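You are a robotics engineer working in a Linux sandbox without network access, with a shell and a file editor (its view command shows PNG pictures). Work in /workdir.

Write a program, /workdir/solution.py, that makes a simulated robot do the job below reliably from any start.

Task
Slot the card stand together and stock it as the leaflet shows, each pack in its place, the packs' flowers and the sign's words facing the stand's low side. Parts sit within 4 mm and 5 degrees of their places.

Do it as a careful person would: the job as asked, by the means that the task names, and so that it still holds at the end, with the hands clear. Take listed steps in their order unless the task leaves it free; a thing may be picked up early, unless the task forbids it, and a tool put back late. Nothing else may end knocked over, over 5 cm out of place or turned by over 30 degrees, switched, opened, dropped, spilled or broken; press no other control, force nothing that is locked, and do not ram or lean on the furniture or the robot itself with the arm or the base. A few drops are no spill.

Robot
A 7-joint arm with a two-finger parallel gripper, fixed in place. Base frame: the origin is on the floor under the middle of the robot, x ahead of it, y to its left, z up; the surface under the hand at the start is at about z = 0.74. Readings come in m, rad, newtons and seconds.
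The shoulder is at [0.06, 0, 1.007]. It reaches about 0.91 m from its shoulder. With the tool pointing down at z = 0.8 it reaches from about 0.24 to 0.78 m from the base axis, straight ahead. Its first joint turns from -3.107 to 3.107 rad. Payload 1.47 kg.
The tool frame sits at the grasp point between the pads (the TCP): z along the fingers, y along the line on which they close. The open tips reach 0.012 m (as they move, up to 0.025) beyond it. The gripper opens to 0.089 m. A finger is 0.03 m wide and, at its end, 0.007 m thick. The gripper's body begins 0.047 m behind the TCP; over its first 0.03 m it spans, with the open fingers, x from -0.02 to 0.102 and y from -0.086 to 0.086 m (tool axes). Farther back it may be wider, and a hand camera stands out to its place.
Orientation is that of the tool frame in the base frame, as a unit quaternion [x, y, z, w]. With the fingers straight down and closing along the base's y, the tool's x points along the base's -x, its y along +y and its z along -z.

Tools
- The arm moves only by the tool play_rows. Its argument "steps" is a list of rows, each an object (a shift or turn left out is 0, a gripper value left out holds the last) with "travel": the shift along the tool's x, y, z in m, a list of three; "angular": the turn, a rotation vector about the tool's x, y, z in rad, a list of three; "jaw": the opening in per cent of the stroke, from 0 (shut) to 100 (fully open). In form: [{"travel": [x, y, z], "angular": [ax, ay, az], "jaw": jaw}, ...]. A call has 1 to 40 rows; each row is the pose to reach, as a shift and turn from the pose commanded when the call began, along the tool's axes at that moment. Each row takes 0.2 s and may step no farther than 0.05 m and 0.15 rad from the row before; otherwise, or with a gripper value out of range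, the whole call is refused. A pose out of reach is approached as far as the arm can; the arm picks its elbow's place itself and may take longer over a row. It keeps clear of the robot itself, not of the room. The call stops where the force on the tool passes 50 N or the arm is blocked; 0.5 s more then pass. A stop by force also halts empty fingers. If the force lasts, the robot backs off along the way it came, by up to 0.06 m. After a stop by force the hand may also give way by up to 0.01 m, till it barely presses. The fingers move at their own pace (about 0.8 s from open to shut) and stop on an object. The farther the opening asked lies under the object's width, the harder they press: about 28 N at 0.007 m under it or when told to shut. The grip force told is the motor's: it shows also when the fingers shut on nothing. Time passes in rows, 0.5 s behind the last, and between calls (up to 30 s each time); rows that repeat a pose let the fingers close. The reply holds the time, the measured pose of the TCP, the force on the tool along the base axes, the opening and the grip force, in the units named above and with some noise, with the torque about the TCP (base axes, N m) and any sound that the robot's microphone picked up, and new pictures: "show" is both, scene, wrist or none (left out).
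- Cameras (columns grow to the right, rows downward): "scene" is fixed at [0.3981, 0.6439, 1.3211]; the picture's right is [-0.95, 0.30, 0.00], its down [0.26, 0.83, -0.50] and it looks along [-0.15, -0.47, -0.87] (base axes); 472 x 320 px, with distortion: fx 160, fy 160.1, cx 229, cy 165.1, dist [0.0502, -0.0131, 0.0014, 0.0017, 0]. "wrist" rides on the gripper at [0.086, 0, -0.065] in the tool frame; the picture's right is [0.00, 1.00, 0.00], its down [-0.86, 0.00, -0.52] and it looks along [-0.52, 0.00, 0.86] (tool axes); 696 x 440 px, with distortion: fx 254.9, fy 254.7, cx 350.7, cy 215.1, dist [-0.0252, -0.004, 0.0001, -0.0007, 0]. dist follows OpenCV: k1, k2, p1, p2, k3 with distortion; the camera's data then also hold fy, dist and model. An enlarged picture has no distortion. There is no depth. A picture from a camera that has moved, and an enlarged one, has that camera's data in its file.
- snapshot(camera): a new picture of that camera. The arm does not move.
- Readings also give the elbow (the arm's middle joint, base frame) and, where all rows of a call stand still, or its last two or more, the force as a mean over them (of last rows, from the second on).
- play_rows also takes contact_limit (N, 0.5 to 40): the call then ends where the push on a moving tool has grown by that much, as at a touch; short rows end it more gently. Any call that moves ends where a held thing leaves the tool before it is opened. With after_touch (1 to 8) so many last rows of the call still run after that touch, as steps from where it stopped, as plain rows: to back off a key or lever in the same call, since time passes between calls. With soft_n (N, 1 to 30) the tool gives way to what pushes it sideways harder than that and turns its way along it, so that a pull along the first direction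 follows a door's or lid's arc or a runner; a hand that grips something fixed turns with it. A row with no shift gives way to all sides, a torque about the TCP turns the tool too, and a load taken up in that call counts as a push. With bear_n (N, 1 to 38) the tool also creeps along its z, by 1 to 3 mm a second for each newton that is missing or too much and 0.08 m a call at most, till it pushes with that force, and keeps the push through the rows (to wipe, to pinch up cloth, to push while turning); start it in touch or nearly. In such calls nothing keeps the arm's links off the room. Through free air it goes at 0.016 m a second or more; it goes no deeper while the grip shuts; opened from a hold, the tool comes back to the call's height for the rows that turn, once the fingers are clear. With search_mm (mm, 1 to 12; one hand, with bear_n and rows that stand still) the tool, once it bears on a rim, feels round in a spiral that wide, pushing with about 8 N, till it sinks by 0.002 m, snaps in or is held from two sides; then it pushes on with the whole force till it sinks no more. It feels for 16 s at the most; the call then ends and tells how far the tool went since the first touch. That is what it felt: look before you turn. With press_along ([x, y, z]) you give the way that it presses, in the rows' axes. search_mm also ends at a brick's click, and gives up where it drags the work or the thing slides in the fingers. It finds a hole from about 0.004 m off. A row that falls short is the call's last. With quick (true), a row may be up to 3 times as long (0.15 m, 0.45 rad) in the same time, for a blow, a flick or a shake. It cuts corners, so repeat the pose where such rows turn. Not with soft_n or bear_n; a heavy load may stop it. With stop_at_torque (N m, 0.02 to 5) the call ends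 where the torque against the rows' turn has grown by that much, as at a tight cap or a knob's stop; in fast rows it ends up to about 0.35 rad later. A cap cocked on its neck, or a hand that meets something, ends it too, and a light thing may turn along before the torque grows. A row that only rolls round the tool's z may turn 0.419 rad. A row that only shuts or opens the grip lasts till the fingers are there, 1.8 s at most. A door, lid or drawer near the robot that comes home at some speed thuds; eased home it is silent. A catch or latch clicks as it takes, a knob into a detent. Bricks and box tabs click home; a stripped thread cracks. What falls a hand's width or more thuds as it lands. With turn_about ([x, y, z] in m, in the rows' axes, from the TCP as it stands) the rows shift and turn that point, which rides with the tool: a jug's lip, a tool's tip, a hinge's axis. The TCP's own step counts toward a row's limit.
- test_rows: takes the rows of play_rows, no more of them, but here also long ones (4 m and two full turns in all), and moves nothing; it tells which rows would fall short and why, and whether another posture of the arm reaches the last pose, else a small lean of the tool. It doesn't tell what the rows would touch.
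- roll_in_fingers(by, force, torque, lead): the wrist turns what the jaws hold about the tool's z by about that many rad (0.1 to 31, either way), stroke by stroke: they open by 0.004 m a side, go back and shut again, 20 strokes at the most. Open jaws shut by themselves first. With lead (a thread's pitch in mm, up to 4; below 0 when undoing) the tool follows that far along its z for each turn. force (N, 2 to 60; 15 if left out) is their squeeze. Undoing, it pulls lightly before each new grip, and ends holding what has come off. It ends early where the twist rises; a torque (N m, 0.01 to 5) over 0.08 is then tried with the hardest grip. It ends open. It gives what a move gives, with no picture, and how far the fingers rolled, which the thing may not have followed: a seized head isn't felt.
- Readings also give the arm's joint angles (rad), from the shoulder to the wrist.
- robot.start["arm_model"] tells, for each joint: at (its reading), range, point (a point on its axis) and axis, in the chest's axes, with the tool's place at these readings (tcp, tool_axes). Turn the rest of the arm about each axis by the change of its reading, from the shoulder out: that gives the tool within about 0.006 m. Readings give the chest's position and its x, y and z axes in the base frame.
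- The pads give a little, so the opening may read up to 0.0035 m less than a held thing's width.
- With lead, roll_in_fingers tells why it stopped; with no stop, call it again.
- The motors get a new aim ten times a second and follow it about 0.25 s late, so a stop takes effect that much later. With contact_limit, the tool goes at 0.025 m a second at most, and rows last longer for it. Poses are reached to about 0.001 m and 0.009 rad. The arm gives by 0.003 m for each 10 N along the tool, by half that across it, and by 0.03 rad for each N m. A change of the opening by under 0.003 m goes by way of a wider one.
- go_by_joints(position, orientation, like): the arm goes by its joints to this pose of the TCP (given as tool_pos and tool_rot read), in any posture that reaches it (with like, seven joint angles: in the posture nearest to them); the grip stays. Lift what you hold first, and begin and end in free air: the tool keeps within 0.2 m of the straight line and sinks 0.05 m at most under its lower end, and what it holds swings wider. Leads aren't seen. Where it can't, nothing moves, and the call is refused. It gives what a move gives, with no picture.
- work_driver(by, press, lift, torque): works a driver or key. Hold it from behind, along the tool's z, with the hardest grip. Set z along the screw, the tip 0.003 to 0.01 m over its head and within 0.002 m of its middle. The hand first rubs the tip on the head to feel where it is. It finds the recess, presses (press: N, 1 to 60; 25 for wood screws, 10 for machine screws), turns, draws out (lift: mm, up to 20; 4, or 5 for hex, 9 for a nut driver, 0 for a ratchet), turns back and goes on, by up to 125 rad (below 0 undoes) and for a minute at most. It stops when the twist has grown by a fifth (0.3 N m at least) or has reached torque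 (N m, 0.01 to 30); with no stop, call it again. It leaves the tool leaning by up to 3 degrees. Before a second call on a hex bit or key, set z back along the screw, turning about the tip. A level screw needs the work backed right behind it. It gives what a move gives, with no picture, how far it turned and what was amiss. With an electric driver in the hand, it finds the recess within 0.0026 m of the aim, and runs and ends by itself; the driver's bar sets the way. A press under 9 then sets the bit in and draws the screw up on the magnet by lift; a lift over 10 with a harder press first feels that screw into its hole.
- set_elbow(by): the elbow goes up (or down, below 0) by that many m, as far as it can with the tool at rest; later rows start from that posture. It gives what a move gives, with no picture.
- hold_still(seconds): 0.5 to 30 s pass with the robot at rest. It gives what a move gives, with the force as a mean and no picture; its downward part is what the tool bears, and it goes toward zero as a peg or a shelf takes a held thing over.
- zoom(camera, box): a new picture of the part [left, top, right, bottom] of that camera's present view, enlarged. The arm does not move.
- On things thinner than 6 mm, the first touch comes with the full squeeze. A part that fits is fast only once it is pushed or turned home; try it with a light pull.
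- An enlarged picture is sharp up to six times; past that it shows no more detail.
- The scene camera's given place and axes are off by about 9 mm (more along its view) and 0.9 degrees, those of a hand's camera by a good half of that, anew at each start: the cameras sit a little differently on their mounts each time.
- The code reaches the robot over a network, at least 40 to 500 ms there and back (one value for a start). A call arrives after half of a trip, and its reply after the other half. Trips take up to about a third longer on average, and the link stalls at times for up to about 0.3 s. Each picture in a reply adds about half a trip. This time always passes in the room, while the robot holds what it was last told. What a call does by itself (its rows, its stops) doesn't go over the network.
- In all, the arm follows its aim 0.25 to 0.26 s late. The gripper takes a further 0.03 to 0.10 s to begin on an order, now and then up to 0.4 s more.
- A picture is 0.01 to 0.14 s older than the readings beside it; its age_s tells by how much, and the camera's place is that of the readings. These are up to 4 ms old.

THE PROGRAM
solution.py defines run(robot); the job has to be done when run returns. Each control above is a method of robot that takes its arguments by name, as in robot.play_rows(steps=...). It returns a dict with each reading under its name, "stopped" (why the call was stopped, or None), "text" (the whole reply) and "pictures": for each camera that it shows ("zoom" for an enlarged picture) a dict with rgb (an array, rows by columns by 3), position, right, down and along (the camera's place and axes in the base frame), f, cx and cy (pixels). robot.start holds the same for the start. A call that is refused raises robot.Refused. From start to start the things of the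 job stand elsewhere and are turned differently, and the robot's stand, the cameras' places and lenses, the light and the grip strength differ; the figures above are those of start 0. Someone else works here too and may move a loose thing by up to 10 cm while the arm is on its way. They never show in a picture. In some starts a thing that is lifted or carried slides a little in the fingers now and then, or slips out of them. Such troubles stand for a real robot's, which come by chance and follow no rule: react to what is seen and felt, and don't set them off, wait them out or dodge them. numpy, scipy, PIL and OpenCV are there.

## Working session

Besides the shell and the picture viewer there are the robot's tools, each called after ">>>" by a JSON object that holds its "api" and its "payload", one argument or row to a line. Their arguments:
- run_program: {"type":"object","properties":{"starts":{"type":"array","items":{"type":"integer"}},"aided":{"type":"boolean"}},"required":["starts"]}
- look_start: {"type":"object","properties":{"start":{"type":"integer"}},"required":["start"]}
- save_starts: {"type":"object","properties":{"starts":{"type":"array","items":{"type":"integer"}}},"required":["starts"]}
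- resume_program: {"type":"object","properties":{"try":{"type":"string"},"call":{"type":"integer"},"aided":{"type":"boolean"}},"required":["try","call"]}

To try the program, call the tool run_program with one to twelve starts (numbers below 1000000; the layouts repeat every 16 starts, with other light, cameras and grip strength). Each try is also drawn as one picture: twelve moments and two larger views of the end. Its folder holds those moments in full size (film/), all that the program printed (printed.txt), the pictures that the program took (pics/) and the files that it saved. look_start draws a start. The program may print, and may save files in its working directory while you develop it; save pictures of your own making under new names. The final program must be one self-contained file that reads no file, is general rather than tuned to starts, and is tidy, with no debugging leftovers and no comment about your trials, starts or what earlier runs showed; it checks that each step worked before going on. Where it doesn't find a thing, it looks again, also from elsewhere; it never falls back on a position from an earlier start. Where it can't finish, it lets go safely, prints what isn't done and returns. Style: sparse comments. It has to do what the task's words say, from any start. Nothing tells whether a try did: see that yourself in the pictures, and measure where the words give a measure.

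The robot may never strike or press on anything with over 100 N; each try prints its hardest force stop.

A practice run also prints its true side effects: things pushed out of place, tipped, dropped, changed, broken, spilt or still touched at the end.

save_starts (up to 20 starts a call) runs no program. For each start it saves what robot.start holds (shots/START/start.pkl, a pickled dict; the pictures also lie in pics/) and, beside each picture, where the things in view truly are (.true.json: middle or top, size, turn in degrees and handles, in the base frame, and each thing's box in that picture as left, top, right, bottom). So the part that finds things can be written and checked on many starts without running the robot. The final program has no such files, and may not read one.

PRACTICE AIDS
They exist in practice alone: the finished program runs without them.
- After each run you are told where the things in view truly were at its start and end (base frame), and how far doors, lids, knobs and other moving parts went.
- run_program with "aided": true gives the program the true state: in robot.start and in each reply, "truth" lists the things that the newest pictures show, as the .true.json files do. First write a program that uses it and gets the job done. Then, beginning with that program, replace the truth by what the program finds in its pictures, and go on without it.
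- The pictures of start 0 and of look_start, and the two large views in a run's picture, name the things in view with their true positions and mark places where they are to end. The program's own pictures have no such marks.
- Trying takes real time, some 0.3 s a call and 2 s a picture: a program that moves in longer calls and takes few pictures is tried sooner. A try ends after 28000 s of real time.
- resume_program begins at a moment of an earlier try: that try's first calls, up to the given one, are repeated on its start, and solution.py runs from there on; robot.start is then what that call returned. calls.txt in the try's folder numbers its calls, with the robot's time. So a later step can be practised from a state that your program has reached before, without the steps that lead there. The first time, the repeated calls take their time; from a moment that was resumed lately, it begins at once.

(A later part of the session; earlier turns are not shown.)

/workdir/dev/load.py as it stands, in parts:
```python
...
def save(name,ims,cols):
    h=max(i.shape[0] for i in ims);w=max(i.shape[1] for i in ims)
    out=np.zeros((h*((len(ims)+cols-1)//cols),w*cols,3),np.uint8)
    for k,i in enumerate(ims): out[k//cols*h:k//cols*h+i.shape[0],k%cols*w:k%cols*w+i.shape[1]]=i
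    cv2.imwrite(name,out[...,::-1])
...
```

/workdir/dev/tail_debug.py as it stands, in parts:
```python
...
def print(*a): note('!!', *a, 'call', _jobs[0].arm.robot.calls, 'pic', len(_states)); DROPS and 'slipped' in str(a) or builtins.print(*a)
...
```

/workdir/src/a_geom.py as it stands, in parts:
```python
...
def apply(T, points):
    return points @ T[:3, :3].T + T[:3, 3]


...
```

```bash
cd /workdir && wc -l runs/031_start400/calls.txt; awk 'NR>200' runs/031_start400/calls.txt | cut -c1-70 | sed -n '1,12p'; ls runs/031_start400/pics | tr '\n' ' ' | sed 's/[0-9]*_[a-z]*\.json //g' | cut -c1-1800; cat dev/tail_debug.py; cat dev/build.sh; cat dev/p.py
```

```text
342 runs/031_start400/calls.txt
201 370.4 s zoom
202 374.4 s play_rows
203 374.5 s zoom
204 375.5 s play_rows
205 377.8 s go_by_joints
206 379.5 s play_rows
207 379.6 s zoom
208 411.9 s play_rows
209 412.1 s zoom
210 413.5 s play_rows
211 416.6 s go_by_joints
212 418.5 s play_rows
000_scene.png 000_wrist.png 003_zoom.png 006_zoom.png 011_zoom.png 015_zoom.png 021_zoom.png 026_zoom.png 031_zoom.png 033_zoom.png 036_zoom.png 038_zoom.png 043_zoom.png 045_zoom.png 048_zoom.png 050_zoom.png 053_zoom.png 055_zoom.png 058_zoom.png 061_zoom.png 067_zoom.png 071_zoom.png 072_zoom.png 074_zoom.png 075_zoom.png 081_zoom.png 086_zoom.png 092_zoom.png 097_zoom.png 098_zoom.png 100_zoom.png 101_zoom.png 107_zoom.png 110_zoom.png 115_zoom.png 119_zoom.png 120_zoom.png 123_zoom.png 124_zoom.png 126_zoom.png 127_zoom.png 133_zoom.png 135_zoom.png 141_zoom.png 144_zoom.png 145_zoom.png 148_zoom.png 149_zoom.png 151_zoom.png 152_zoom.png 158_zoom.png 160_zoom.png 166_zoom.png 169_zoom.png 170_zoom.png 172_zoom.png 173_zoom.png 175_zoom.png 176_zoom.png 182_zoom.png 184_zoom.png 190_zoom.png 193_zoom.png 194_zoom.png 196_zoom.png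 197_zoom.png 204_zoom.png 207_zoom.png 212_zoom.png 215_zoom.png 221_zoom.png 225_zoom.png 229_zoom.png 233_zoom.png 236_zoom.png 240_zoom.png 243_zoom.png 247_zoom.png 252_zoom.png 256_zoom.png 258_zoom.png 269_zoom.png 280_zoom.png 284_zoom.png 295_zoom.png 300_zoom.png 304_zoom.png 309_zoom.png 313_zoom.png 318_zoom.png 322_zoom.png 326_zoom.png 331_zoom.png 335_zoom.png 349_zoom.png 353_zoom.png 357_zoom.png 359_zoom.png 362_zoom.png 366_zoom.png 370_zoom.png 372_zoom.png 376_zoom.png 381_zoom.png 385_zoom.png 


# ---- development harness
import builtins, pickle, time, traceback, base64, zlib
np.set_printoptions(precision=2, suppress=True, linewidth=200, legacy='1.25')
_log, _jobs, _states, RESUME, UNTIL, DROPS, _arm, _skipped = [], [], [], None, None, None, [], []
_SH = {s.name: s for s in (FOOT, SIDE, SHELF, TALL_PANEL, LOW_PANEL, DIVIDER, PACK, SIGN)}
def show(T): return '%s %s' % (T[:3, 3], np.degrees(turn_of(T)))
def note(*a): builtins.print(*a, file=_log[0], flush=True)
def print(*a): note('!!', *a, 'call', _jobs[0].arm.robot.calls, 'pic', len(_states)); DROPS and 'slipped' in str(a) or builtins.print(*a)
def _pack(b):
    s = b.shape
    return (s.name, b.pose.copy(), b.colour, b.support)
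def _unpack(b): return Body(_SH[b[0]], b[1].copy(), b[2], b[3])
def _state(j):
    s, a = j.scene, j.arm
    d = dict(call=a.robot.calls, gap=a.gap, lens=a.lens.error.copy(), truth=a.robot.truth, biases=list(a.biases[-12:]), step=(j.open_steps() + [j.steps[-1]])[0].name,
             held=j.held and _pack(j.held), in_hand=j.held and inverse(j.hold.tool), kin=dict(a.kinematics.__dict__), cam={k: a.camera[k] for k in ('f', 'cx', 'cy')})
    if s:
        d.update(foot=_pack(s.foot), board=s.board.pose, back=s.back_edge, cast=s.cast, **{k: [_pack(b) for b in getattr(s, k)] for k in ('loose', 'placed')},
                 parts=[t.part and (s.things.index(t.part) if t.part in s.things else _pack(t.part)) for t in j.steps])
    return d
def _scene(d):
    s = Scene(_unpack(d['foot'])); s.board.pose = d['board']; s.back_edge = d['back']; s.cast = d.get('cast', 0j); s.racks = [Body(r, d['board']) for r in RACKS]
    for k in ('loose', 'placed'): setattr(s, k, [_unpack(b) for b in d[k]])
    return s
def _steps(d, s):
    steps = leaflet()
    for t, p in zip(steps, d['parts']): t.part = p and (s.things[p] if isinstance(p, int) else _unpack(p))
    return steps
_run, _init, _picture, _complete, _set_up = run, Job.__init__, Arm.picture, Job.complete, Job.set_up
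def _job_init(self, robot):
    _jobs.append(self)
    if not RESUME: return _init(self, robot)
    d = pickle.loads(zlib.decompress(base64.b64decode(RESUME)))
    a = self.arm = Arm.__new__(Arm); a.robot, a.reply, a.lens, a.biases = robot, robot.start, Lens(), d['biases']
    a.lens.correct(d['lens']); a.camera = dict(d['cam'], rgb=np.zeros((440, 696, 3)))
    a.kinematics = self.kinematics = Kinematics.__new__(Kinematics); a.kinematics.__dict__ = d['kin']
    a.reply = robot.hold_still(seconds=0.5); a.aim = a.pose
    self.scene = _scene(d); self.planner = Planner(self.scene, a.kinematics); self.steps = _steps(d, self.scene)
    self.held = self.hold = self.held_for = self.watch = None
    Job.set_up = lambda self: None
def _new_picture(self, *a, **k):
    v = _picture(self, *a, **k); j = _jobs[0]
    _states.append(dict(_state(j), who=[f.name for f in traceback.extract_stack()[-5:-1]]))
    if j.held and self.robot.truth and _states[-1]['who'][-1] in ('close_up', 'measure_in_hand'):
        T = v.tool @ inverse(j.hold.tool); m = apply(T, j.held.shape.middle)
        t = min(self.robot.truth, key=lambda t: norm(np.array(t['centre']) * 1000 - m))
        off = (np.array(t['centre']) * 1000 - m + np.mean(self.biases, 0)[:3]) @ T[:3, :3]
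        if 2 < norm(off) < 30: note('    TRUE SLIP', t['name'], off, t.get('tilt'))
    return v
def _new_complete(self, step):
    if step.name == UNTIL: raise Setback('until')
    try: _complete(self, step)
    except Setback as e:
        if not DROPS or step.shape in (SIDE, SHELF) or self.held: raise
        print('SKIPPED', step.name); _skipped.append(step.name)
    pickle.dump(_states, open('states.pkl', 'wb'))
_insert, _open = Job.insert, Job.open_steps
def _new_insert(self, step):
    r = self.arm.robot.random
    if DROPS and not step.misses and r.random() < DROPS.get(step.shape.name, 0): _arm[:] = [r.random(), self.hold.width]
    try: _insert(self, step)
    finally: _arm.clear()
Job.insert, Job.open_steps = _new_insert, lambda self: [s for s in _open(self) if s.name not in _skipped]
Job.__init__, Arm.picture, Job.complete = _job_init, _new_picture, _new_complete
class _Cap(BaseException): pass
_t0, CAP = time.time(), 5400
class _Spy:
    def __init__(s, r): s.r, s.calls, s.truth, s.start, s.Refused, s.f = r, 0, None, r.start, r.Refused, open('replies.txt', 'w'); s.random = np.random.default_rng(int(r.start['pictures']['wrist']['rgb'].sum()) if 'wrist' in r.start.get('pictures', ()) else 0)
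    def __getattr__(s, n):
        def call(**k):
            if _arm and n == 'play_rows' and len(k['steps']) > 5:
                i = int(_arm[0] * (len(k['steps']) - 3)); rows = k['steps'][:i + 2]
                for row in rows[i:]: row['jaw'] = (_arm[1] + 5) / 0.889
                note('INJECT', i, len(k['steps'])); _arm.clear(); call(steps=rows)
                return dict(call(steps=[{'jaw': 0}]), stopped='left the tool')
            s.calls += 1
            if time.time() - _t0 > CAP: raise _Cap()
            try: r = getattr(s.r, n)(**k)
            except s.Refused as e:
                builtins.print(s.calls, n, 'REFUSED', e, file=s.f, flush=True); note('REFUSED', n, e); raise
            s.truth = r.get('truth')
            builtins.print(s.calls, n, [f.name for f in traceback.extract_stack()[-5:-1] if f.name != 'move'], len(k.get('steps', ())), {q: r.get(q) for q in ('clock', 'tool_pos', 'force', 'finger_gap', 'grip_force', 'joint angles', 'stopped')},
                           [l for l in r['text'].split('\n') if 'sound' in l.lower() or 'hear' in l.lower() or 'short' in l.lower()], file=s.f, flush=True)
            return r
        return call
def run(robot):
    _log.append(open('log.txt', 'w')); t = time.time()
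    try: _run(_Spy(robot))
    except _Cap: builtins.print('CAPPED')
    except Exception:
        note(traceback.format_exc()); builtins.print(traceback.format_exc()[-400:])
    builtins.print('real', round(time.time() - t), 'cpu', round(time.process_time()))
    pickle.dump(_states, open('states.pkl', 'wb'))
#!/bin/bash
cd /workdir
if [ "$1" = final ]; then cat src/[a-z]_*.py | grep -v '#dbg$' > solution.py
else cat src/[a-z]_*.py dev/tail_debug.py > solution.py; [ -n "$1" ] && echo "$1" >> solution.py; fi
python3 -c "exec(open('/workdir/solution.py').read())"
exec(open('/workdir/dev/load.py').read())
cols,scale=int(sys.argv[1]),float(sys.argv[2]); ims=[]; C={}
for a in sys.argv[3:]:
    mark=a.endswith('m'); r,st,i=a.rstrip('m').split(':'); run='%03d_start%s'%(int(r),st)
    if run not in C: C[run]=load_run(run)
    s=C[run][int(i)]; v=view_of(s); B=O=[]
    if mark:
        sc=scene_of(s); B=sc.things; O=sc.bodies
        if s['held']: h=unpack(s['held']); h.pose=v.tool@s['in_hand']; B=B+[h]; O=O+[h]
    im=draw(v,B,O,scale=scale); cv2.putText(im,a,(3,12),0,.45,(255,255,0)); ims.append(im)
save('/tmp/m.png',ims,cols)
```

```bash
cd /workdir && sed -n '196,342p' runs/031_start400/calls.txt | awk '{printf "%s:%s:%s ", $1,$2,substr($4,1,4)}'; echo; python3 - <<'E'
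from PIL import Image, ImageDraw
ns=[225,229,233,236,240,243,247,252,256,258,269,280,284,295,300,304]
W,H=400,300
im=Image.new('RGB',(W*4,H*4))
for i,n in enumerate(ns):
    p=Image.open(f'/workdir/runs/031_start400/pics/{n:03d}_zoom.png').convert('RGB'); p.thumbnail((W,H)); ImageDraw.Draw(p).text((3,3),str(n),fill=(255,255,0)); im.paste(p,(i%4*W,i//4*H))
im.save('/tmp/m.png')
E
```

```text
196:364.0:play 197:364.1:zoom 198:365.1:play 199:367.9:go_b 200:370.3:play 201:370.4:zoom 202:374.4:play 203:374.5:zoom 204:375.5:play 205:377.8:go_b 206:379.5:play 207:379.6:zoom 208:411.9:play 209:412.1:zoom 210:413.5:play 211:416.6:go_b 212:418.5:play 213:418.6:zoom 214:423.8:play 215:425.0:play 216:427.9:play 217:429.1:play 218:429.2:zoom 219:431.1:play 220:434.8:play 221:435.0:zoom 222:436.3:play 223:436.4:zoom 224:440.4:play 225:441.3:play 226:446.5:play 227:450.0:play 228:451.4:play 229:453.1:play 230:454.9:play 231:456.8:play 232:458.7:play 233:458.8:zoom 234:460.8:play 235:461.6:play 236:464.9:play 237:468.5:play 238:470.1:play 239:471.8:play 240:475.1:play 241:478.8:play 242:480.5:play 243:482.2:play 244:482.3:zoom 245:484.0:play 246:489.0:play 247:489.1:zoom 248:495.6:play 249:496.4:play 250:502.0:play 251:505.6:play 252:507.1:play 253:508.7:play 254:510.5:play 255:512.3:play 256:513.5:play 257:513.7:zoom 258:517.2:play 259:518.0:play 260:525.8:play 261:527.1:play 262:527.2:zoom 263:528.9:play 264:531.5:go_b 265:534.0:play 266:534.1:zoom 267:535.0:play 268:537.4:go_b 269:539.0:play 270:539.1:zoom 271:540.0:play 272:542.2:go_b 273:543.8:play 274:544.0:zoom 275:567.6:play 276:569.5:go_b 277:571.6:play 278:571.7:zoom 279:573.0:play 280:575.3:go_b 281:578.1:play 282:578.2:zoom 283:579.8:play 284:582.1:go_b 285:584.1:play 286:584.3:zoom 287:597.5:play 288:599.8:go_b 289:601.6:play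 290:601.8:zoom 291:603.1:play 292:604.9:go_b 293:606.8:play 294:606.9:zoom 295:616.0:play 296:617.1:play 297:619.9:play 298:621.4:play 299:623.2:play 300:627.5:play 301:628.4:play 302:636.1:play 303:637.2:play 304:638.4:play 305:640.3:play 306:643.0:play 307:643.1:zoom 308:644.4:play 309:645.9:go_b 310:647.9:play 311:648.0:zoom 312:649.7:play 313:652.0:go_b 314:654.1:play 315:654.2:zoom 316:669.1:play 317:669.2:zoom 318:672.0:play 319:672.1:zoom 320:673.5:play 321:675.1:go_b 322:677.2:play 323:677.3:zoom 324:678.8:play 325:681.1:go_b 326:683.2:play 327:683.3:zoom 328:698.3:play 329:698.4:zoom 330:699.6:play 331:701.3:go_b 332:703.4:play 333:703.5:zoom 334:704.8:play 335:707.1:go_b 336:709.9:play 337:710.0:zoom 338:711.6:play 339:713.9:go_b 340:716.0:play 341:716.1:zoom 342:731.1:play 
```

View /tmp/m.png

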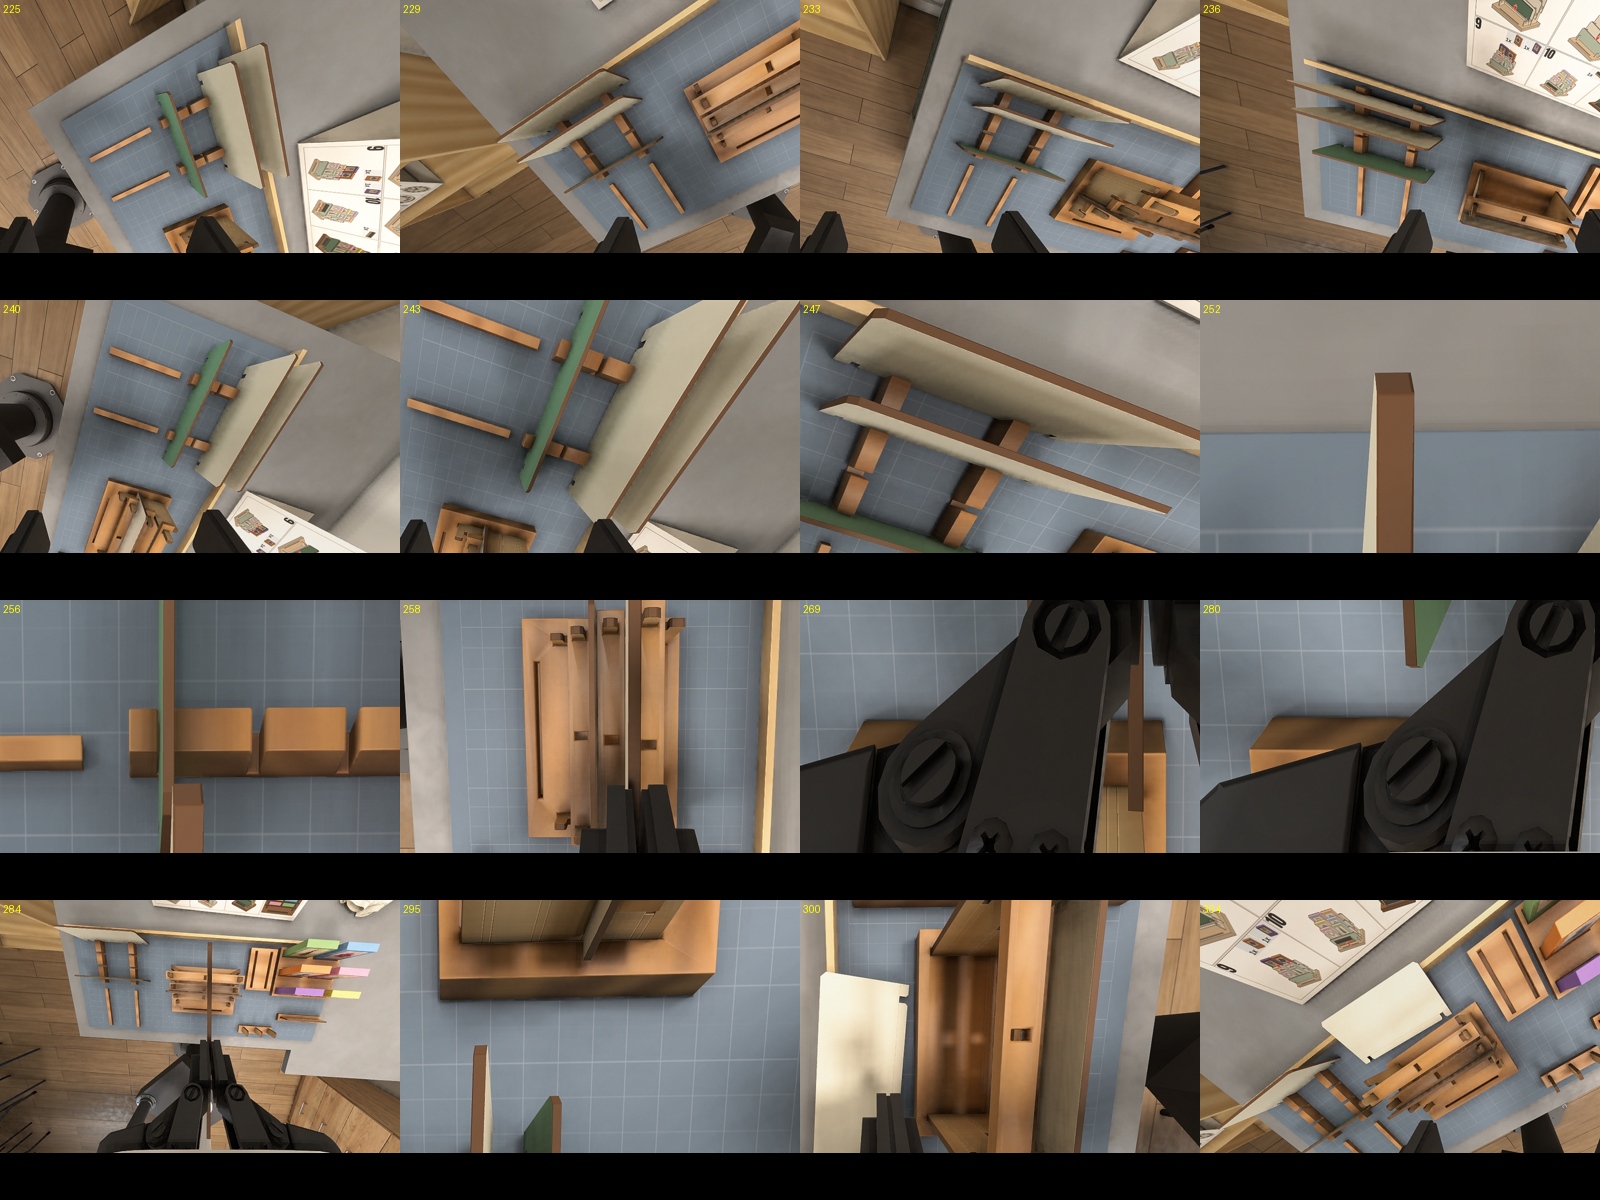

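```bash
cd /workdir && cat src/c_arm.py; sed -n '150,314p' src/a_geom.py; cat > solution.py <<'E'
import numpy as np
from PIL import Image
def run(robot):
    r = robot.snapshot(camera='scene')
    print({k: r[k] for k in ('clock', 'tool_pos', 'tool_rot', 'force', 'finger_gap')})
    for t in r['truth']:
        if 'tall' in t['name']: print(t)
    z = robot.zoom(camera='scene', box=[200, 150, 400, 300])
    Image.fromarray(z['pictures']['zoom']['rgb']).save('z1.png')
    r = robot.snapshot(camera='wrist')
    for t in r['truth']:
        if 'tall' in t['name']: print(t)
E
```

```text
# ---------------------------------------------------------------- the arm

class Setback(Exception):
    """A step did not work out."""


class Kinematics:
    def __init__(self, start):
        model, chest = start['arm_model'], np.array(start['chest position'])
        self.rest = np.array(model['at'])
        self.axes = unit(np.array(model['axis']))
        self.points = (np.array(model['point']) + chest) * 1000
        self.tool = frame((np.array(model['tcp']) + chest) * 1000, *model['tool_axes'])
        self.low, self.high = np.array(model['range']).T + [[0.04], [-0.04]]
        self.low[1] = -0.9  # keeps the elbow off the robot's body
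        self.shoulder = self.points[0]

    def bearing(self, point):
        return np.arctan2(*(point - self.shoulder)[1::-1])

    def swing(self, T):
        """How far the camera's side is turned from pointing away from the robot."""
        return wrap(np.arctan2(T[1, 0] + T[0, 1], T[0, 0] - T[1, 1]) - self.bearing(T[:3, 3]))

    def _forward(self, joints):
        T, axes, points = np.eye(4), [], []
        for axis, point, angle in zip(self.axes, self.points, joints - self.rest):
            axes.append(T[:3, :3] @ axis)
            points.append(apply(T, point))
            link = pose(turn=axis * angle)
            link[:3, 3] = point - link[:3, :3] @ point
            T = T @ link
        return T @ self.tool, np.array(axes), np.array(points)

    def forearm(self, joints):
        """Points under the forearm, from the wrist to the elbow."""
        elbow, wrist = self._forward(joints)[2][[3, 5]]
        dome = np.array([-Z] + [0.87 * heading(k * np.pi / 4) - 0.5 * Z for k in range(8)])
        return np.vstack([wrist + s * (elbow - wrist) + (75 + 50 * s) * dome for s in np.linspace(0, 1, 8)])

    def solve(self, T, bent_back=False):
        """Joint angles with the elbow up that reach the pose, or None."""
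        joints = np.array([self.bearing(T[:3, 3]), 0.3, 0, 1.8, 0, 1.0, -self.swing(T)])
        ease, low = np.array([1, 1, 0.3, 1, 1, 1, 1]), self.low.copy()
        if bent_back:
            joints[5] = -0.6
        else:
            low[5] = 0.3
        for _ in range(70):
            reached, axes, points = self._forward(joints)
            error = np.r_[(T - reached)[:3, 3] / 300, turn_of(T @ inverse(reached))]
            if norm(error) < 1e-3:
                return joints
            slopes = np.vstack([np.cross(axes, reached[:3, 3] - points).T / 300, axes.T]) * ease
            step = ease * (slopes.T @ np.linalg.solve(slopes @ slopes.T + 2e-3 * np.eye(6), error))
            joints = np.clip(joints + step / max(1, 2 * norm(step)), low, self.high)
        return None

    def posture(self, T):
        joints = self.solve(T)
        return self.solve(T, bent_back=True) if joints is None else joints

    def reaches(self, *poses):
        return all(self.posture(T) is not None for T in poses)

    def drawn_in(self, T):
        """The pose, shifted toward the robot as far as it takes to be within reach."""
        outward = heading(self.bearing(T[:3, 3]))
        poses = (shifted(T, -distance * outward) for distance in range(0, 200, 10))
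        return next((near for near in poses if self.reaches(shifted(near, 6 * outward))), T)


class Arm:
    def __init__(self, robot):
        self.robot, self.reply = robot, robot.start
        self.kinematics = Kinematics(robot.start)
        self.lens = Lens()
        self.camera = robot.start['pictures']['wrist']
        self.biases = []
        self._view_of(self.camera)
        self.aim, self.doubt = self.pose, 1.0

    def _read_pose(self):
        return pose(np.array(self.reply['tool_pos']) * 1000,
                    Rotation.from_quat(self.reply['tool_rot']).as_rotvec())

    @property
    def pose(self):
        """The tool's pose, reckoned like the places of the hand camera."""
        read, bias = self._read_pose(), np.mean(self.biases[-12:], axis=0)
        T = pose(turn=bias[3:]) @ read
        T[:3, 3] = read[:3, 3] + bias[:3]
        return T

    @property
    def gap(self):
        return self.reply['finger_gap'] * 1000

    def _view_of(self, picture):
        view, read = View(picture, self.gap, self.lens), self._read_pose()
        self.biases.append(np.r_[(view.tool - read)[:3, 3], turn_of(view.tool @ inverse(read))])
        return view

    def picture(self, points=None, margin=8.0):
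        """An enlarged picture that takes in as many of the points as the camera does."""
        size = np.array(self.camera['rgb'].shape[1::-1])
        low, high = np.zeros(2), size
        if points is not None:
            q = apply(inverse(self.pose @ CAMERA @ self.lens.pose), points)
            depth = np.maximum(q[:, 2:], 30)
            pixels = (self.camera['cx'], self.camera['cy']) + self.camera['f'] * q[:, :2] / depth
            rim = margin * self.camera['f'] / depth
            low, high = (pixels - rim).min(0).clip(0, size), (pixels + rim).max(0).clip(0, size)
            half = np.maximum(high - low, size / 6) / 2
            middle = ((low + high) / 2).clip(half, size - half)
            low, high = middle - half, middle + half
        reply = self.robot.zoom(camera='wrist', box=[int(v) for v in (*low, *high)])
        return self._view_of(reply['pictures']['zoom'])

    def _note_aim(self, aim, drift, scatter):
        """Keeps track of the commanded pose, round which the tool's true place scatters."""
        distance, angle = apart(aim, self.pose)
        self.doubt += drift ** 2
        gain = self.doubt / (self.doubt + scatter ** 2) if distance < 8 else 1.0
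        self.doubt = gain * scatter ** 2
        self.aim = between(aim, self.pose, 0.6 if angle < 0.004 else 1.0)
        self.aim[:3, 3] = between(aim, self.pose, gain)[:3, 3]

    def move(self, *waypoints, pace=40.0, gap=None, limit=None, rest=2):
        """Passes through the poses at so many mm a row; tells whether it got to the end."""
        path = [self.aim]
        for goal in waypoints:
            count = int(max(np.divide(apart(path[-1], goal), (pace, 0.13)))) + 1
            path += [between(path[-1], goal, k / count) for k in range(1, count + 1)]
        length = apart(path[0], path[-1])[0]
        path += path[-1:] * rest
        jaw = {} if gap is None else {'jaw': float(np.clip(100 * gap / FULL_GAP, 0, 100))}
        options = {} if limit is None else {'contact_limit': limit}
        while len(path) > 1:
            back, rows = inverse(path[0]), []
            for T in path[1:41]:
                rows.append({'travel': ((back @ T)[:3, 3] / 1000).tolist(),
                             'angular': turn_of(back @ T).tolist(), **jaw})
                if norm(rows[-1]['angular']) > 2.9:
                    break
            self.reply = self.robot.play_rows(steps=rows, **options)
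            if self.reply['stopped'] or np.dot(apart(self.pose, path[len(rows)]), (1, 100)) > 12:
                passed = [between(a, b, k / 8) for a, b in zip(path, path[1:]) for k in range(9)]
                self._note_aim(min(passed, key=lambda T: np.dot(apart(T, self.pose), (1, 100))), 1, 0.5)
                return False
            path = path[len(rows):]
        if waypoints:
            self._note_aim(path[0], 0.08 + 0.002 * length, 0.45 + 0.04 * min(pace, length))
        return True

    def set_gap(self, gap):
        self.move(gap=gap, rest=2)

    def is_contorted(self):
        joints = self.kinematics.solve(self.aim)
        return joints is None or (abs(joints - self.reply['joint angles']) > [0.7] * 4 + [1.3] * 3).any()

    def raise_elbow(self):
        if abs(self.reply['joint angles'][2]) > 0.6:
            self.reply = self.robot.set_elbow(by=0.3)
            note('  elbow', self.reply['joint angles'], self.reply['stopped'], show(inverse(self.aim) @ self.pose))  #dbg

    def take_posture(self, goal):
        joints = self.kinematics.posture(goal)
        if joints is None:
            return False
        try:
            self.reply = self.robot.go_by_joints(
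                position=(goal[:3, 3] / 1000).tolist(), like=joints.tolist(),
                orientation=Rotation.from_matrix(goal[:3, :3]).as_quat().tolist())
        except self.robot.Refused:
            return False
        self._note_aim(goal, 2, 2)
        return not self.reply['stopped']

    def arc_to(self, end, up, pull):
        """Poses round the robot that keep the wrist in its range and this tool axis near upright."""
        k, begin = self.kinematics, self.aim
        tilts = [Rotation.align_vectors(T[:3, :3] @ up, Z)[0].as_rotvec() for T in (begin, end)]
        upright, last_upright = (pose(turn=-tilt) @ T for tilt, T in zip(tilts, (begin, end)))
        wrist = self.reply['joint angles'][6]
        round_base = wrap(k.bearing(end[:3, 3]) - k.bearing(begin[:3, 3]))
        spin = round_base + k.swing(end) + wrist - wrap(k.swing(begin) + wrist)
        spin += wrap(yaw_of(last_upright @ inverse(upright)) - spin)
        first = begin[:3, 3] - k.shoulder
        last = apply(pose(turn=-round_base * Z), end[:3, 3] - k.shoulder)
        count = int(max(apart(begin, end)[0] / 36, abs(spin) / 0.24)) + 1
        poses = []
        for s in np.linspace(0, 1, count + 1):
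            T = pose(turn=(1 - s) * tilts[0] + s * tilts[1]) @ pose(turn=s * spin * Z) @ upright
            scale = 1 - pull * np.sin(np.pi * s) * (X + Y)
            T[:3, 3] = k.shoulder + apply(pose(turn=s * round_base * Z), first + s * (last - first)) * scale
            poses.append(T)
        return poses
        a = self._planar_distance(q)
        b = np.maximum(self.span[0] - q[..., 2], q[..., 2] - self.span[1])
        return np.where((a > 0) & (b > 0), np.hypot(a, b), np.maximum(a, b))

    def hides(self, points, eye):
        q = points @ self.basis.T
        way = eye @ self.basis.T - q + 1e-9
        a, b = (self.low + 0.15 - q) / way, (self.high - 0.15 - q) / way
        enter = np.maximum(np.minimum(a, b).max(1), 0)
        leave = np.minimum(np.maximum(a, b).min(1), 1)
        hit = enter < leave
        s = enter[hit, None] + (leave - enter)[hit, None] * np.linspace(0, 1, 24)
        inside = self._planar_distance(q[hit, None] + s[..., None] * way[hit, None]) < -0.1
        hit[hit] = inside.any(1)
        return hit


def rectangle(width, height, x=0.0, y=0.0):
    return [(x + i * width / 2, y + j * height / 2) for i, j in ((-1, -1), (1, -1), (1, 1), (-1, 1))]


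def mirrored(half):
    return half + [(-a, b) for a, b in half[::-1]]


def crest(right, left, top, bevel):
    return [(right, top - bevel), (right - bevel, top), (left + bevel, top), (left, top - bevel)]


def rack(top, outline, slots=()):
    return Shape('rack', 'xyz', (MAT_TOP, top), outline, slots)


def side_outline():
    line = [(-52, 0), (52, 0)] + crest(52, 41.25, 102, 1.5) + [(41.25, 88)]
    for middle, step, slot in ((26, 102, 58), (0, 72, 28), (-26, 42, 28)):
        tread = crest(middle + 10.75, middle - 10.75, step, 1.5)
        tab = [(middle + 5, step)] + crest(middle + 5, middle - 5, step + 33, 2) + [(middle - 5, step)]
        line += [(middle + 10.75, step - 14)] + tread[:2] + tab + tread[2:] + [(middle - 10.75, slot)]
    return line + [(-41.25, 28)] + crest(-41.25, -52, 42, 1.5)


def panel_outline(height):
    notch = [(77.65, 0), (80.15, 2.5), (80.15, 10), (86.85, 10), (86.85, 2.5), (89.35, 0)]
    return mirrored(notch + [(100, 0), (100, height - 5), (95, height)])


FOOT = Shape('foot', 'xyz', (0, 16), rectangle(146, 210, -9),
             [rectangle(105, 7, 0, 83.5), rectangle(105, 7, 0, -83.5), rectangle(5, 131, -69)],
             symmetric=False)
SIDE = Shape('side', 'xzy', (-3, 3), side_outline(), symmetric=False)
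SHELF = Shape('shelf', 'xyz', (0, 9), rectangle(20.6, 196),
              [rectangle(11, 7, 0, y) for y in (-83.5, 0, 83.5)])
TALL_PANEL = Shape('tall panel', 'yzx', (-2, 2), panel_outline(91))
LOW_PANEL = Shape('low panel', 'yzx', (-2, 2), panel_outline(61))
DIVIDER = Shape('divider', 'xzy', (-3, 3),
                mirrored([(3.5, 0), (5, 1.5), (5, 9), (9.5, 9), (9.5, 54), (5.5, 58)]))
PACK = Shape('pack', 'yzx', (-9, 9), rectangle(74, 105, 0, 52.5), symmetric=False)
SIGN = Shape('sign', 'yzx', (-2, 2), mirrored([(64, 0), (65, 1), (65, 43), (62, 46)]), symmetric=False)

MAT_TOP, TABLE_TOP = -1.5, -11.0  # from the underside of the foot's model
BOARD = Shape('board', 'xyz', (TABLE_TOP, MAT_TOP), rectangle(322, 840, -4))
COMB_SLOTS, COMBS = (13, 50, 87, 124), (230, 330)
COMB = [(138, 18)] + [(x + 2.7 * side, z) for x in COMB_SLOTS[::-1]
                      for side, z in ((1, 18), (1, 1), (-1, 1), (-1, 18))] + [(-1, 18), (-1, MAT_TOP), (138, MAT_TOP)]
RACKS = [rack(20, rectangle(8, 840, 151)),
         rack(14, rectangle(144, 187, 64.8, -319.5),
              [rectangle(20.6, 77, x, y) for x in (9.8, 64.8, 119.8) for y in (-272, -367)]),
         rack(18, rectangle(122, 80, 68, -175), [rectangle(108, 7.5, 68, y) for y in (-152, -198)]),
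         rack(12, rectangle(24, 148, -78.2, -339), [rectangle(5.2, 132, -78.2, -339)]),
         rack(10, rectangle(28, 120, -131.2, -195), [rectangle(11.3, 7.3, -131.2, y) for y in (-150, -195, -240)]),
         *(rack(6, rectangle(130, 10, -85, y)) for y in COMBS),
         *(Shape('rack', 'xzy', (y - 8, y + 8), COMB) for y in COMBS)]


@dataclass(eq=False)
class Body:
    shape: Shape
    pose: np.ndarray
    colour: str = ''
    support: float = 0.0
    riders: tuple = ()

    @property
    def middle(self):
        return apply(self.pose, self.shape.middle)

    @property
    def corners(self):
        return apply(self.pose, self.shape.corners)

    @property
    def points(self):
        return apply(self.pose, self.shape.points)

    def distance(self, points):
        return self.shape.distance(apply(inverse(self.pose), points))

    @property
    def twins(self):
        """Its models that are turned over and yet look the same."""
        return [self.flipped(flip) for flip in FLIPS[:4 if self.shape is SHELF else 1 + self.shape.symmetric]]

    def flipped(self, flip):
        return replace(self, pose=self.pose @ pose(self.shape.middle) @ flip @ pose(-self.shape.middle))


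def in_sight(points, eye, bodies):
    seen = np.ones(len(points), bool)
    for body in bodies:
        if seen.any():
            back = inverse(body.pose)
            seen[seen] = ~body.shape.hides(apply(back, points[seen]), apply(back, eye))
    return seen


# ---------------------------------------------------------------- the hand

FULL_GAP = 88.9
CAMERA = frame((86, 0, -65), Y, (-0.856, 0, -0.517), (-0.517, 0, 0.856))
CLEAR_RAY = unit(np.array([-0.28, 0, 0.96]))
FINGER_BLOCKS = [((-12, 12), (0, 6.5), (-3, 0)), ((-15.5, 15.5), (0, 6.5), (-39, -3)),
                 ((-8, 8), (6, 13), (-39, -7)), ((-13, 13), (2, 17), (-50, -39)),
                 ((-13, 13), (2, 26), (-70, -53)), ((-8, 8), (4, 38), (-70, -57)),
                 ((-8, 8), (38, 51), (-75, -60))]
BODY_BLOCKS = [((-25, 25), (-48, 48), (-80, -47)), ((-37, 37), (-48, 48), (-160, -80)),
               ((-66, -36), (-16, 16), (-120, -78)), ((70, 108), (-22, 22), (-98, -62))]
WRIST_BLOCK = ((-48, 48), (-48, 48), (-300, -160))
PAD = np.array([(x, 0, z) for x in np.arange(-15, 16) for z in np.arange(-30, 1) if abs(x) <= 12 - z], float)


def tip_reach(gap):
    return np.sqrt(55 ** 2 - (gap / 2 - 9) ** 2) - 29.5


def block_points(block, spacing):
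    axes = [np.linspace(a, b, int((b - a) / spacing) + 2) for a, b in block]
    points = np.stack(np.meshgrid(*axes), -1).reshape(-1, 3)
    return points[((points == points.min(0)) | (points == points.max(0))).any(1)]


def finger_blocks(gap, spacing):
    return [(block_points(block, spacing) + (0, gap / 2, tip_reach(gap))) * (1, side, 1)
            for block in FINGER_BLOCKS for side in (1, -1)]


@lru_cache(maxsize=64)
def hand_points(gap):
    return np.vstack(finger_blocks(gap, 4) + [block_points(b, 7) for b in BODY_BLOCKS]
                     + [block_points(WRIST_BLOCK, 14)])


def hand_at(at, camera_side, lean):
    """Tool pose that points down, leaning away from the camera's side by so many degrees."""
    c, s = np.cos(np.radians(lean)), np.sin(np.radians(lean))
    x, z = camera_side * c + Z * s, camera_side * s - Z * c
    return frame(at, x, np.cross(z, x), z)


def heading(angle):
    return np.array([np.cos(angle), np.sin(angle), 0.0])


def viewpoint(target, camera_side, lean, distance):
    return hand_at(target, camera_side, lean) @ pose(-CAMERA[:3, 3] - distance * CLEAR_RAY)
```

>>> {"api": "resume_program", "payload": {
  "try": "031_start400",
  "call": 227,
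  "aided": true
}}

```text
start 400: the program crashed; ended at 450 s after 1 calls; force stops 0; side effects: card stand panel2 is still touched; picture: runs/032_start400/film.png
truly, at the start (base frame, m): stepped side middle [0.571, 0.313, 0.819], turned 45.0 degrees; stepped side middle [0.603, 0.281, 0.819], turned -135.0 degrees; low panel middle [0.226, 0.58, 0.782], turned -45.0 degrees; tall panel middle [0.252, 0.606, 0.797], turned -45.0 degrees; tall panel middle [0.279, 0.632, 0.797], turned -45.0 degrees; tall panel middle [0.305, 0.658, 0.797], turned -45.0 degrees; stand shelf middle [0.189, 0.542, 0.761], turned -44.0 degrees; divider middle [0.429, 0.174, 0.782], turned 45.0 degrees; stand shelf middle [0.156, 0.51, 0.761], turned -47.0 degrees; divider middle [0.46, 0.142, 0.782], turned 45.0 degrees; stand shelf middle [0.124, 0.477, 0.761], turned -44.0 degrees; divider middle [0.492, 0.11, 0.782], turned 45.0 degrees; pink card pack middle [0.721, 0.159, 0.804], turned -45.0 degrees; green card pack middle [0.692, 0.265, 0.804], turned -45.0 degrees; yellow card pack middle [0.682, 0.12, 0.804], turned -45.0 degrees; blue card pack middle [0.759, 0.198, 0.804], turned -45.0 degrees
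truly, at the end (base frame, m): stepped side middle [0.356, 0.432, 0.82], turned 45.0 degrees; stepped side middle [0.475, 0.314, 0.82], turned 45.0 degrees; low panel middle [0.226, 0.58, 0.782], turned -45.0 degrees; tall panel middle [0.407, 0.364, 0.816], turned -45.0 degrees; tall panel middle [0.255, 0.604, 0.798], turned -45.0 degrees; tall panel middle [0.305, 0.658, 0.797], turned -45.0 degrees; stand shelf middle [0.435, 0.392, 0.859], turned -45.0 degrees; divider middle [0.429, 0.174, 0.782], turned 45.0 degrees; stand shelf middle [0.416, 0.373, 0.829], turned -45.0 degrees; divider middle [0.46, 0.142, 0.782], turned 45.0 degrees; stand shelf middle [0.398, 0.355, 0.799], turned -45.0 degrees; divider middle [0.492, 0.11, 0.782], turned 45.0 degrees; pink card pack middle [0.721, 0.159, 0.804], turned -45.0 degrees; green card pack middle [0.692, 0.265, 0.804], turned -45.0 degrees; yellow card pack middle [0.682, 0.12, 0.804], turned -45.0 degrees; blue card pack middle [0.759, 0.198, 0.804], turned -45.0 degrees
Traceback (most recent call last):
  File "solution.py", line 5, in run
    print({k: r[k] for k in ('clock', 'tool_pos', 'tool_rot', 'force', 'finger_gap')})
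              ~^^^
KeyError: 'clock'
```

```bash
cd /workdir && for d in runs/031_start*; do echo "== $d $(tail -1 $d/calls.txt)"; head -n -1 $d/printed.txt | cut -c1-80 | uniq -c; done | grep -v 400 | tail -42; grep -h -A6 '  spot' runs/0[12][0-9]_start*/log.txt runs/030_start*/log.txt | grep -E '^  (spot|down|stuck|set)' | awk '/spot/{printf "\n"} /down/{printf "d%s ",$2} /stuck/{printf "s%s ",$2}' | grep d | tr '\n' '|'; cat > solution.py <<'E'
import numpy as np
from scipy.spatial.transform import Rotation
def run(robot):
    def show(tag, r):
        t = [t for t in r['truth'] if 'tall' in t['name'] and abs(t['centre'][0] - .255) < .02]
        print(tag, [r[k] for k in ('tool_pos', 'force', 'wrist_torque', 'finger_gap')], str(r['stopped'])[:30], [(x['centre'], x.get('tilt')) for x in t])
    r = robot.play_rows(steps=[{}], show='wrist'); show('at', r)
    up = Rotation.from_quat(r['tool_rot']).inv().apply([0, 0, 1])
    r = robot.play_rows(steps=[{'travel': (up * .003).tolist()}], show='wrist'); show('up', r)
    for side in (1, -1):
        p0 = np.array(r['tool_pos'])
        r = robot.play_rows(steps=[{'travel': [0, side * .0012 * k, 0]} for k in range(1, 10)], contact_limit=2, show='wrist'); show('side', r)
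        d = Rotation.from_quat(r['tool_rot']).inv().apply(p0 - r['tool_pos']); print(d * 1000)
        r = robot.play_rows(steps=[{'travel': d.tolist()}], show='wrist'); show('back', r)
E
```

```text
      1 middle tall panel: it slipped out of the fingers
      1 middle tall panel: it has slid in the fingers
      3 middle tall panel: it does not go into the rack
      1 middle tall panel: it slipped out of the fingers
      3 middle tall panel: the hand cannot get hold of it
      1 Stopped: the middle tall panel could not be put in its place.
== runs/031_start403 608 1155.5 s play_rows
      1 left side: it has slid in the fingers
      1 back shelf: it slipped out of the fingers
      2 middle divider: it has slid in the fingers
== runs/031_start404 476 919.0 s play_rows
== runs/031_start405 571 1061.6 s play_rows
      1 back shelf: it has slid in the fingers
      1 green pack: it has slid in the fingers
      1 sign: it has slid in the fingers
== runs/031_start406 497 957.5 s play_rows
      1 low panel: it has slid in the fingers
== runs/031_start409 457 826.0 s play_rows
== runs/031_start410 456 841.9 s play_rows
== runs/031_start411 664 1314.2 s play_rows
      1 middle shelf: it has slid in the fingers
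      2 middle divider: it has slid in the fingers
      1 green pack: it has slid in the fingers
      1 orange pack: it has slid in the fingers
      1 sign: it slipped out of the fingers
== runs/031_start412 684 1312.2 s play_rows
      1 front shelf: it has slid in the fingers
      1 back divider: it slipped out of the fingers
      1 green pack: it slipped out of the fingers
      1 yellow pack: it has slid in the fingers
== runs/031_start413 458 931.3 s play_rows
d0.7 |d0.4 |d0.4 |d0.8 |s65.0 d63.9 |s14.6 d14.5 |d0.3 |s66.5 s63.7 d62.7 |d-0.5 |s31.7 s22.3 d22.2 |s6.4 d6.4 |s14.0 d14.0 |d0.3 |d0.4 |d0.7 |s18.5 d18.4 |s6.1 s4.8 s3.5 d3.1 |d-0.1 |s19.5 s2.7 d2.6 |d0.5 |d-0.3 |d0.3 |s16.2 d-0.2 |d-0.9 |s5.4 d5.4 |s3.6 d3.7 |d0.6 |d0.4 |d-0.6 |d0.6 |s16.0 d0.1 |d0.3 |s4.3 d4.1 |s3.9 d3.7 |s19.8 d19.0 |d-0.1 |s10.6 d10.4 |s3.4 d3.0 |d0.6 |d0.6 |d0.4 |d0.5 |d0.5 |d0.4 |d0.6 |d0.7 |d0.7 |d0.3 |d0.5 |d0.7 |d0.7 |d0.9 |d0.7 |d0.7 |d1.1 |d0.3 |d0.8 |s1.2 d1.3 |d0.9 |d0.6 |s5.7 d5.4 |s2.1 d2.1 |d-0.4 |s3.7 s2.4 d1.8 |s2.3 d2.2 |d0.3 |s4.4 d4.4 |d0.2 |d0.8 |s17.1 d0.6 |d-0.3 |s5.0 d5.1 |s9.5 d9.4 |d0.2 |d0.4 |d0.3 |s17.5 d0.5 |s6.5 d6.4 |s5.2 d5.2 |s2.6 d2.9 |d-0.4 |d-0.8 |d0.9 |d0.2 |d-0.5 |
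```

>>> {"api": "resume_program", "payload": {
  "try": "031_start400",
  "call": 227,
  "aided": true
}}

```text
start 400: the program ran to its end; ended at 459 s after 6 calls; force stops 0; side effects: card stand panel2 is still touched; picture: runs/033_start400/film.png
truly, at the start (base frame, m): stepped side middle [0.571, 0.313, 0.819], turned 45.0 degrees; stepped side middle [0.603, 0.281, 0.819], turned -135.0 degrees; low panel middle [0.226, 0.58, 0.782], turned -45.0 degrees; tall panel middle [0.252, 0.606, 0.797], turned -45.0 degrees; tall panel middle [0.279, 0.632, 0.797], turned -45.0 degrees; tall panel middle [0.305, 0.658, 0.797], turned -45.0 degrees; stand shelf middle [0.189, 0.542, 0.761], turned -44.0 degrees; divider middle [0.429, 0.174, 0.782], turned 45.0 degrees; stand shelf middle [0.156, 0.51, 0.761], turned -47.0 degrees; divider middle [0.46, 0.142, 0.782], turned 45.0 degrees; stand shelf middle [0.124, 0.477, 0.761], turned -44.0 degrees; divider middle [0.492, 0.11, 0.782], turned 45.0 degrees; pink card pack middle [0.721, 0.159, 0.804], turned -45.0 degrees; green card pack middle [0.692, 0.265, 0.804], turned -45.0 degrees; yellow card pack middle [0.682, 0.12, 0.804], turned -45.0 degrees; blue card pack middle [0.759, 0.198, 0.804], turned -45.0 degrees
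truly, at the end (base frame, m): stepped side middle [0.356, 0.432, 0.82], turned 45.0 degrees; stepped side middle [0.475, 0.314, 0.82], turned 45.0 degrees; low panel middle [0.226, 0.58, 0.782], turned -45.0 degrees; tall panel middle [0.407, 0.364, 0.816], turned -45.0 degrees; tall panel middle [0.255, 0.604, 0.8], turned -45.0 degrees; tall panel middle [0.305, 0.658, 0.797], turned -45.0 degrees; stand shelf middle [0.435, 0.392, 0.859], turned -45.0 degrees; divider middle [0.429, 0.174, 0.782], turned 45.0 degrees; stand shelf middle [0.416, 0.373, 0.829], turned -45.0 degrees; divider middle [0.46, 0.142, 0.782], turned 45.0 degrees; stand shelf middle [0.398, 0.355, 0.799], turned -45.0 degrees; divider middle [0.492, 0.11, 0.782], turned 45.0 degrees; pink card pack middle [0.721, 0.159, 0.804], turned -45.0 degrees; green card pack middle [0.692, 0.265, 0.804], turned -45.0 degrees; yellow card pack middle [0.682, 0.12, 0.804], turned -45.0 degrees; blue card pack middle [0.759, 0.198, 0.804], turned -45.0 degrees
at [[0.261, 0.5978, 0.8697], [0.4, -1.2, -0.8], [-0.04, -0.03, 0.0], 0.0041] None [([0.254, 0.604, 0.798], 0)]
up [[0.2609, 0.5977, 0.8727], [-0.8, 0.9, -1.0], [0.0, 0.02, -0.04], 0.0041] None [([0.254, 0.604, 0.801], 0)]
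side [[0.2654, 0.603, 0.8728], [-0.5, -1.0, -0.1], [0.0, -0.02, -0.05], 0.0041] stopped in row 9: the force on [([0.256, 0.607, 0.801], 5)]
[-0.5617952  -6.92777207 -0.20089877]
back [[0.2617, 0.598, 0.8728], [0.1, 0.3, 0.0], [0.03, -0.04, -0.01], 0.0035] None [([0.255, 0.604, 0.8], 1)]
side [[0.2558, 0.5924, 0.8728], [0.8, 1.5, -0.3], [0.03, -0.03, 0.04], 0.0035] stopped in row 9: the force on [([0.252, 0.602, 0.8], 5)]
[-0.22691829  8.13065227 -0.10488946]
back [[0.2617, 0.5972, 0.8722], [0.2, 0.5, -0.1], [-0.04, 0.03, -0.01], 0.0031] None [([0.255, 0.604, 0.799], 0)]
```

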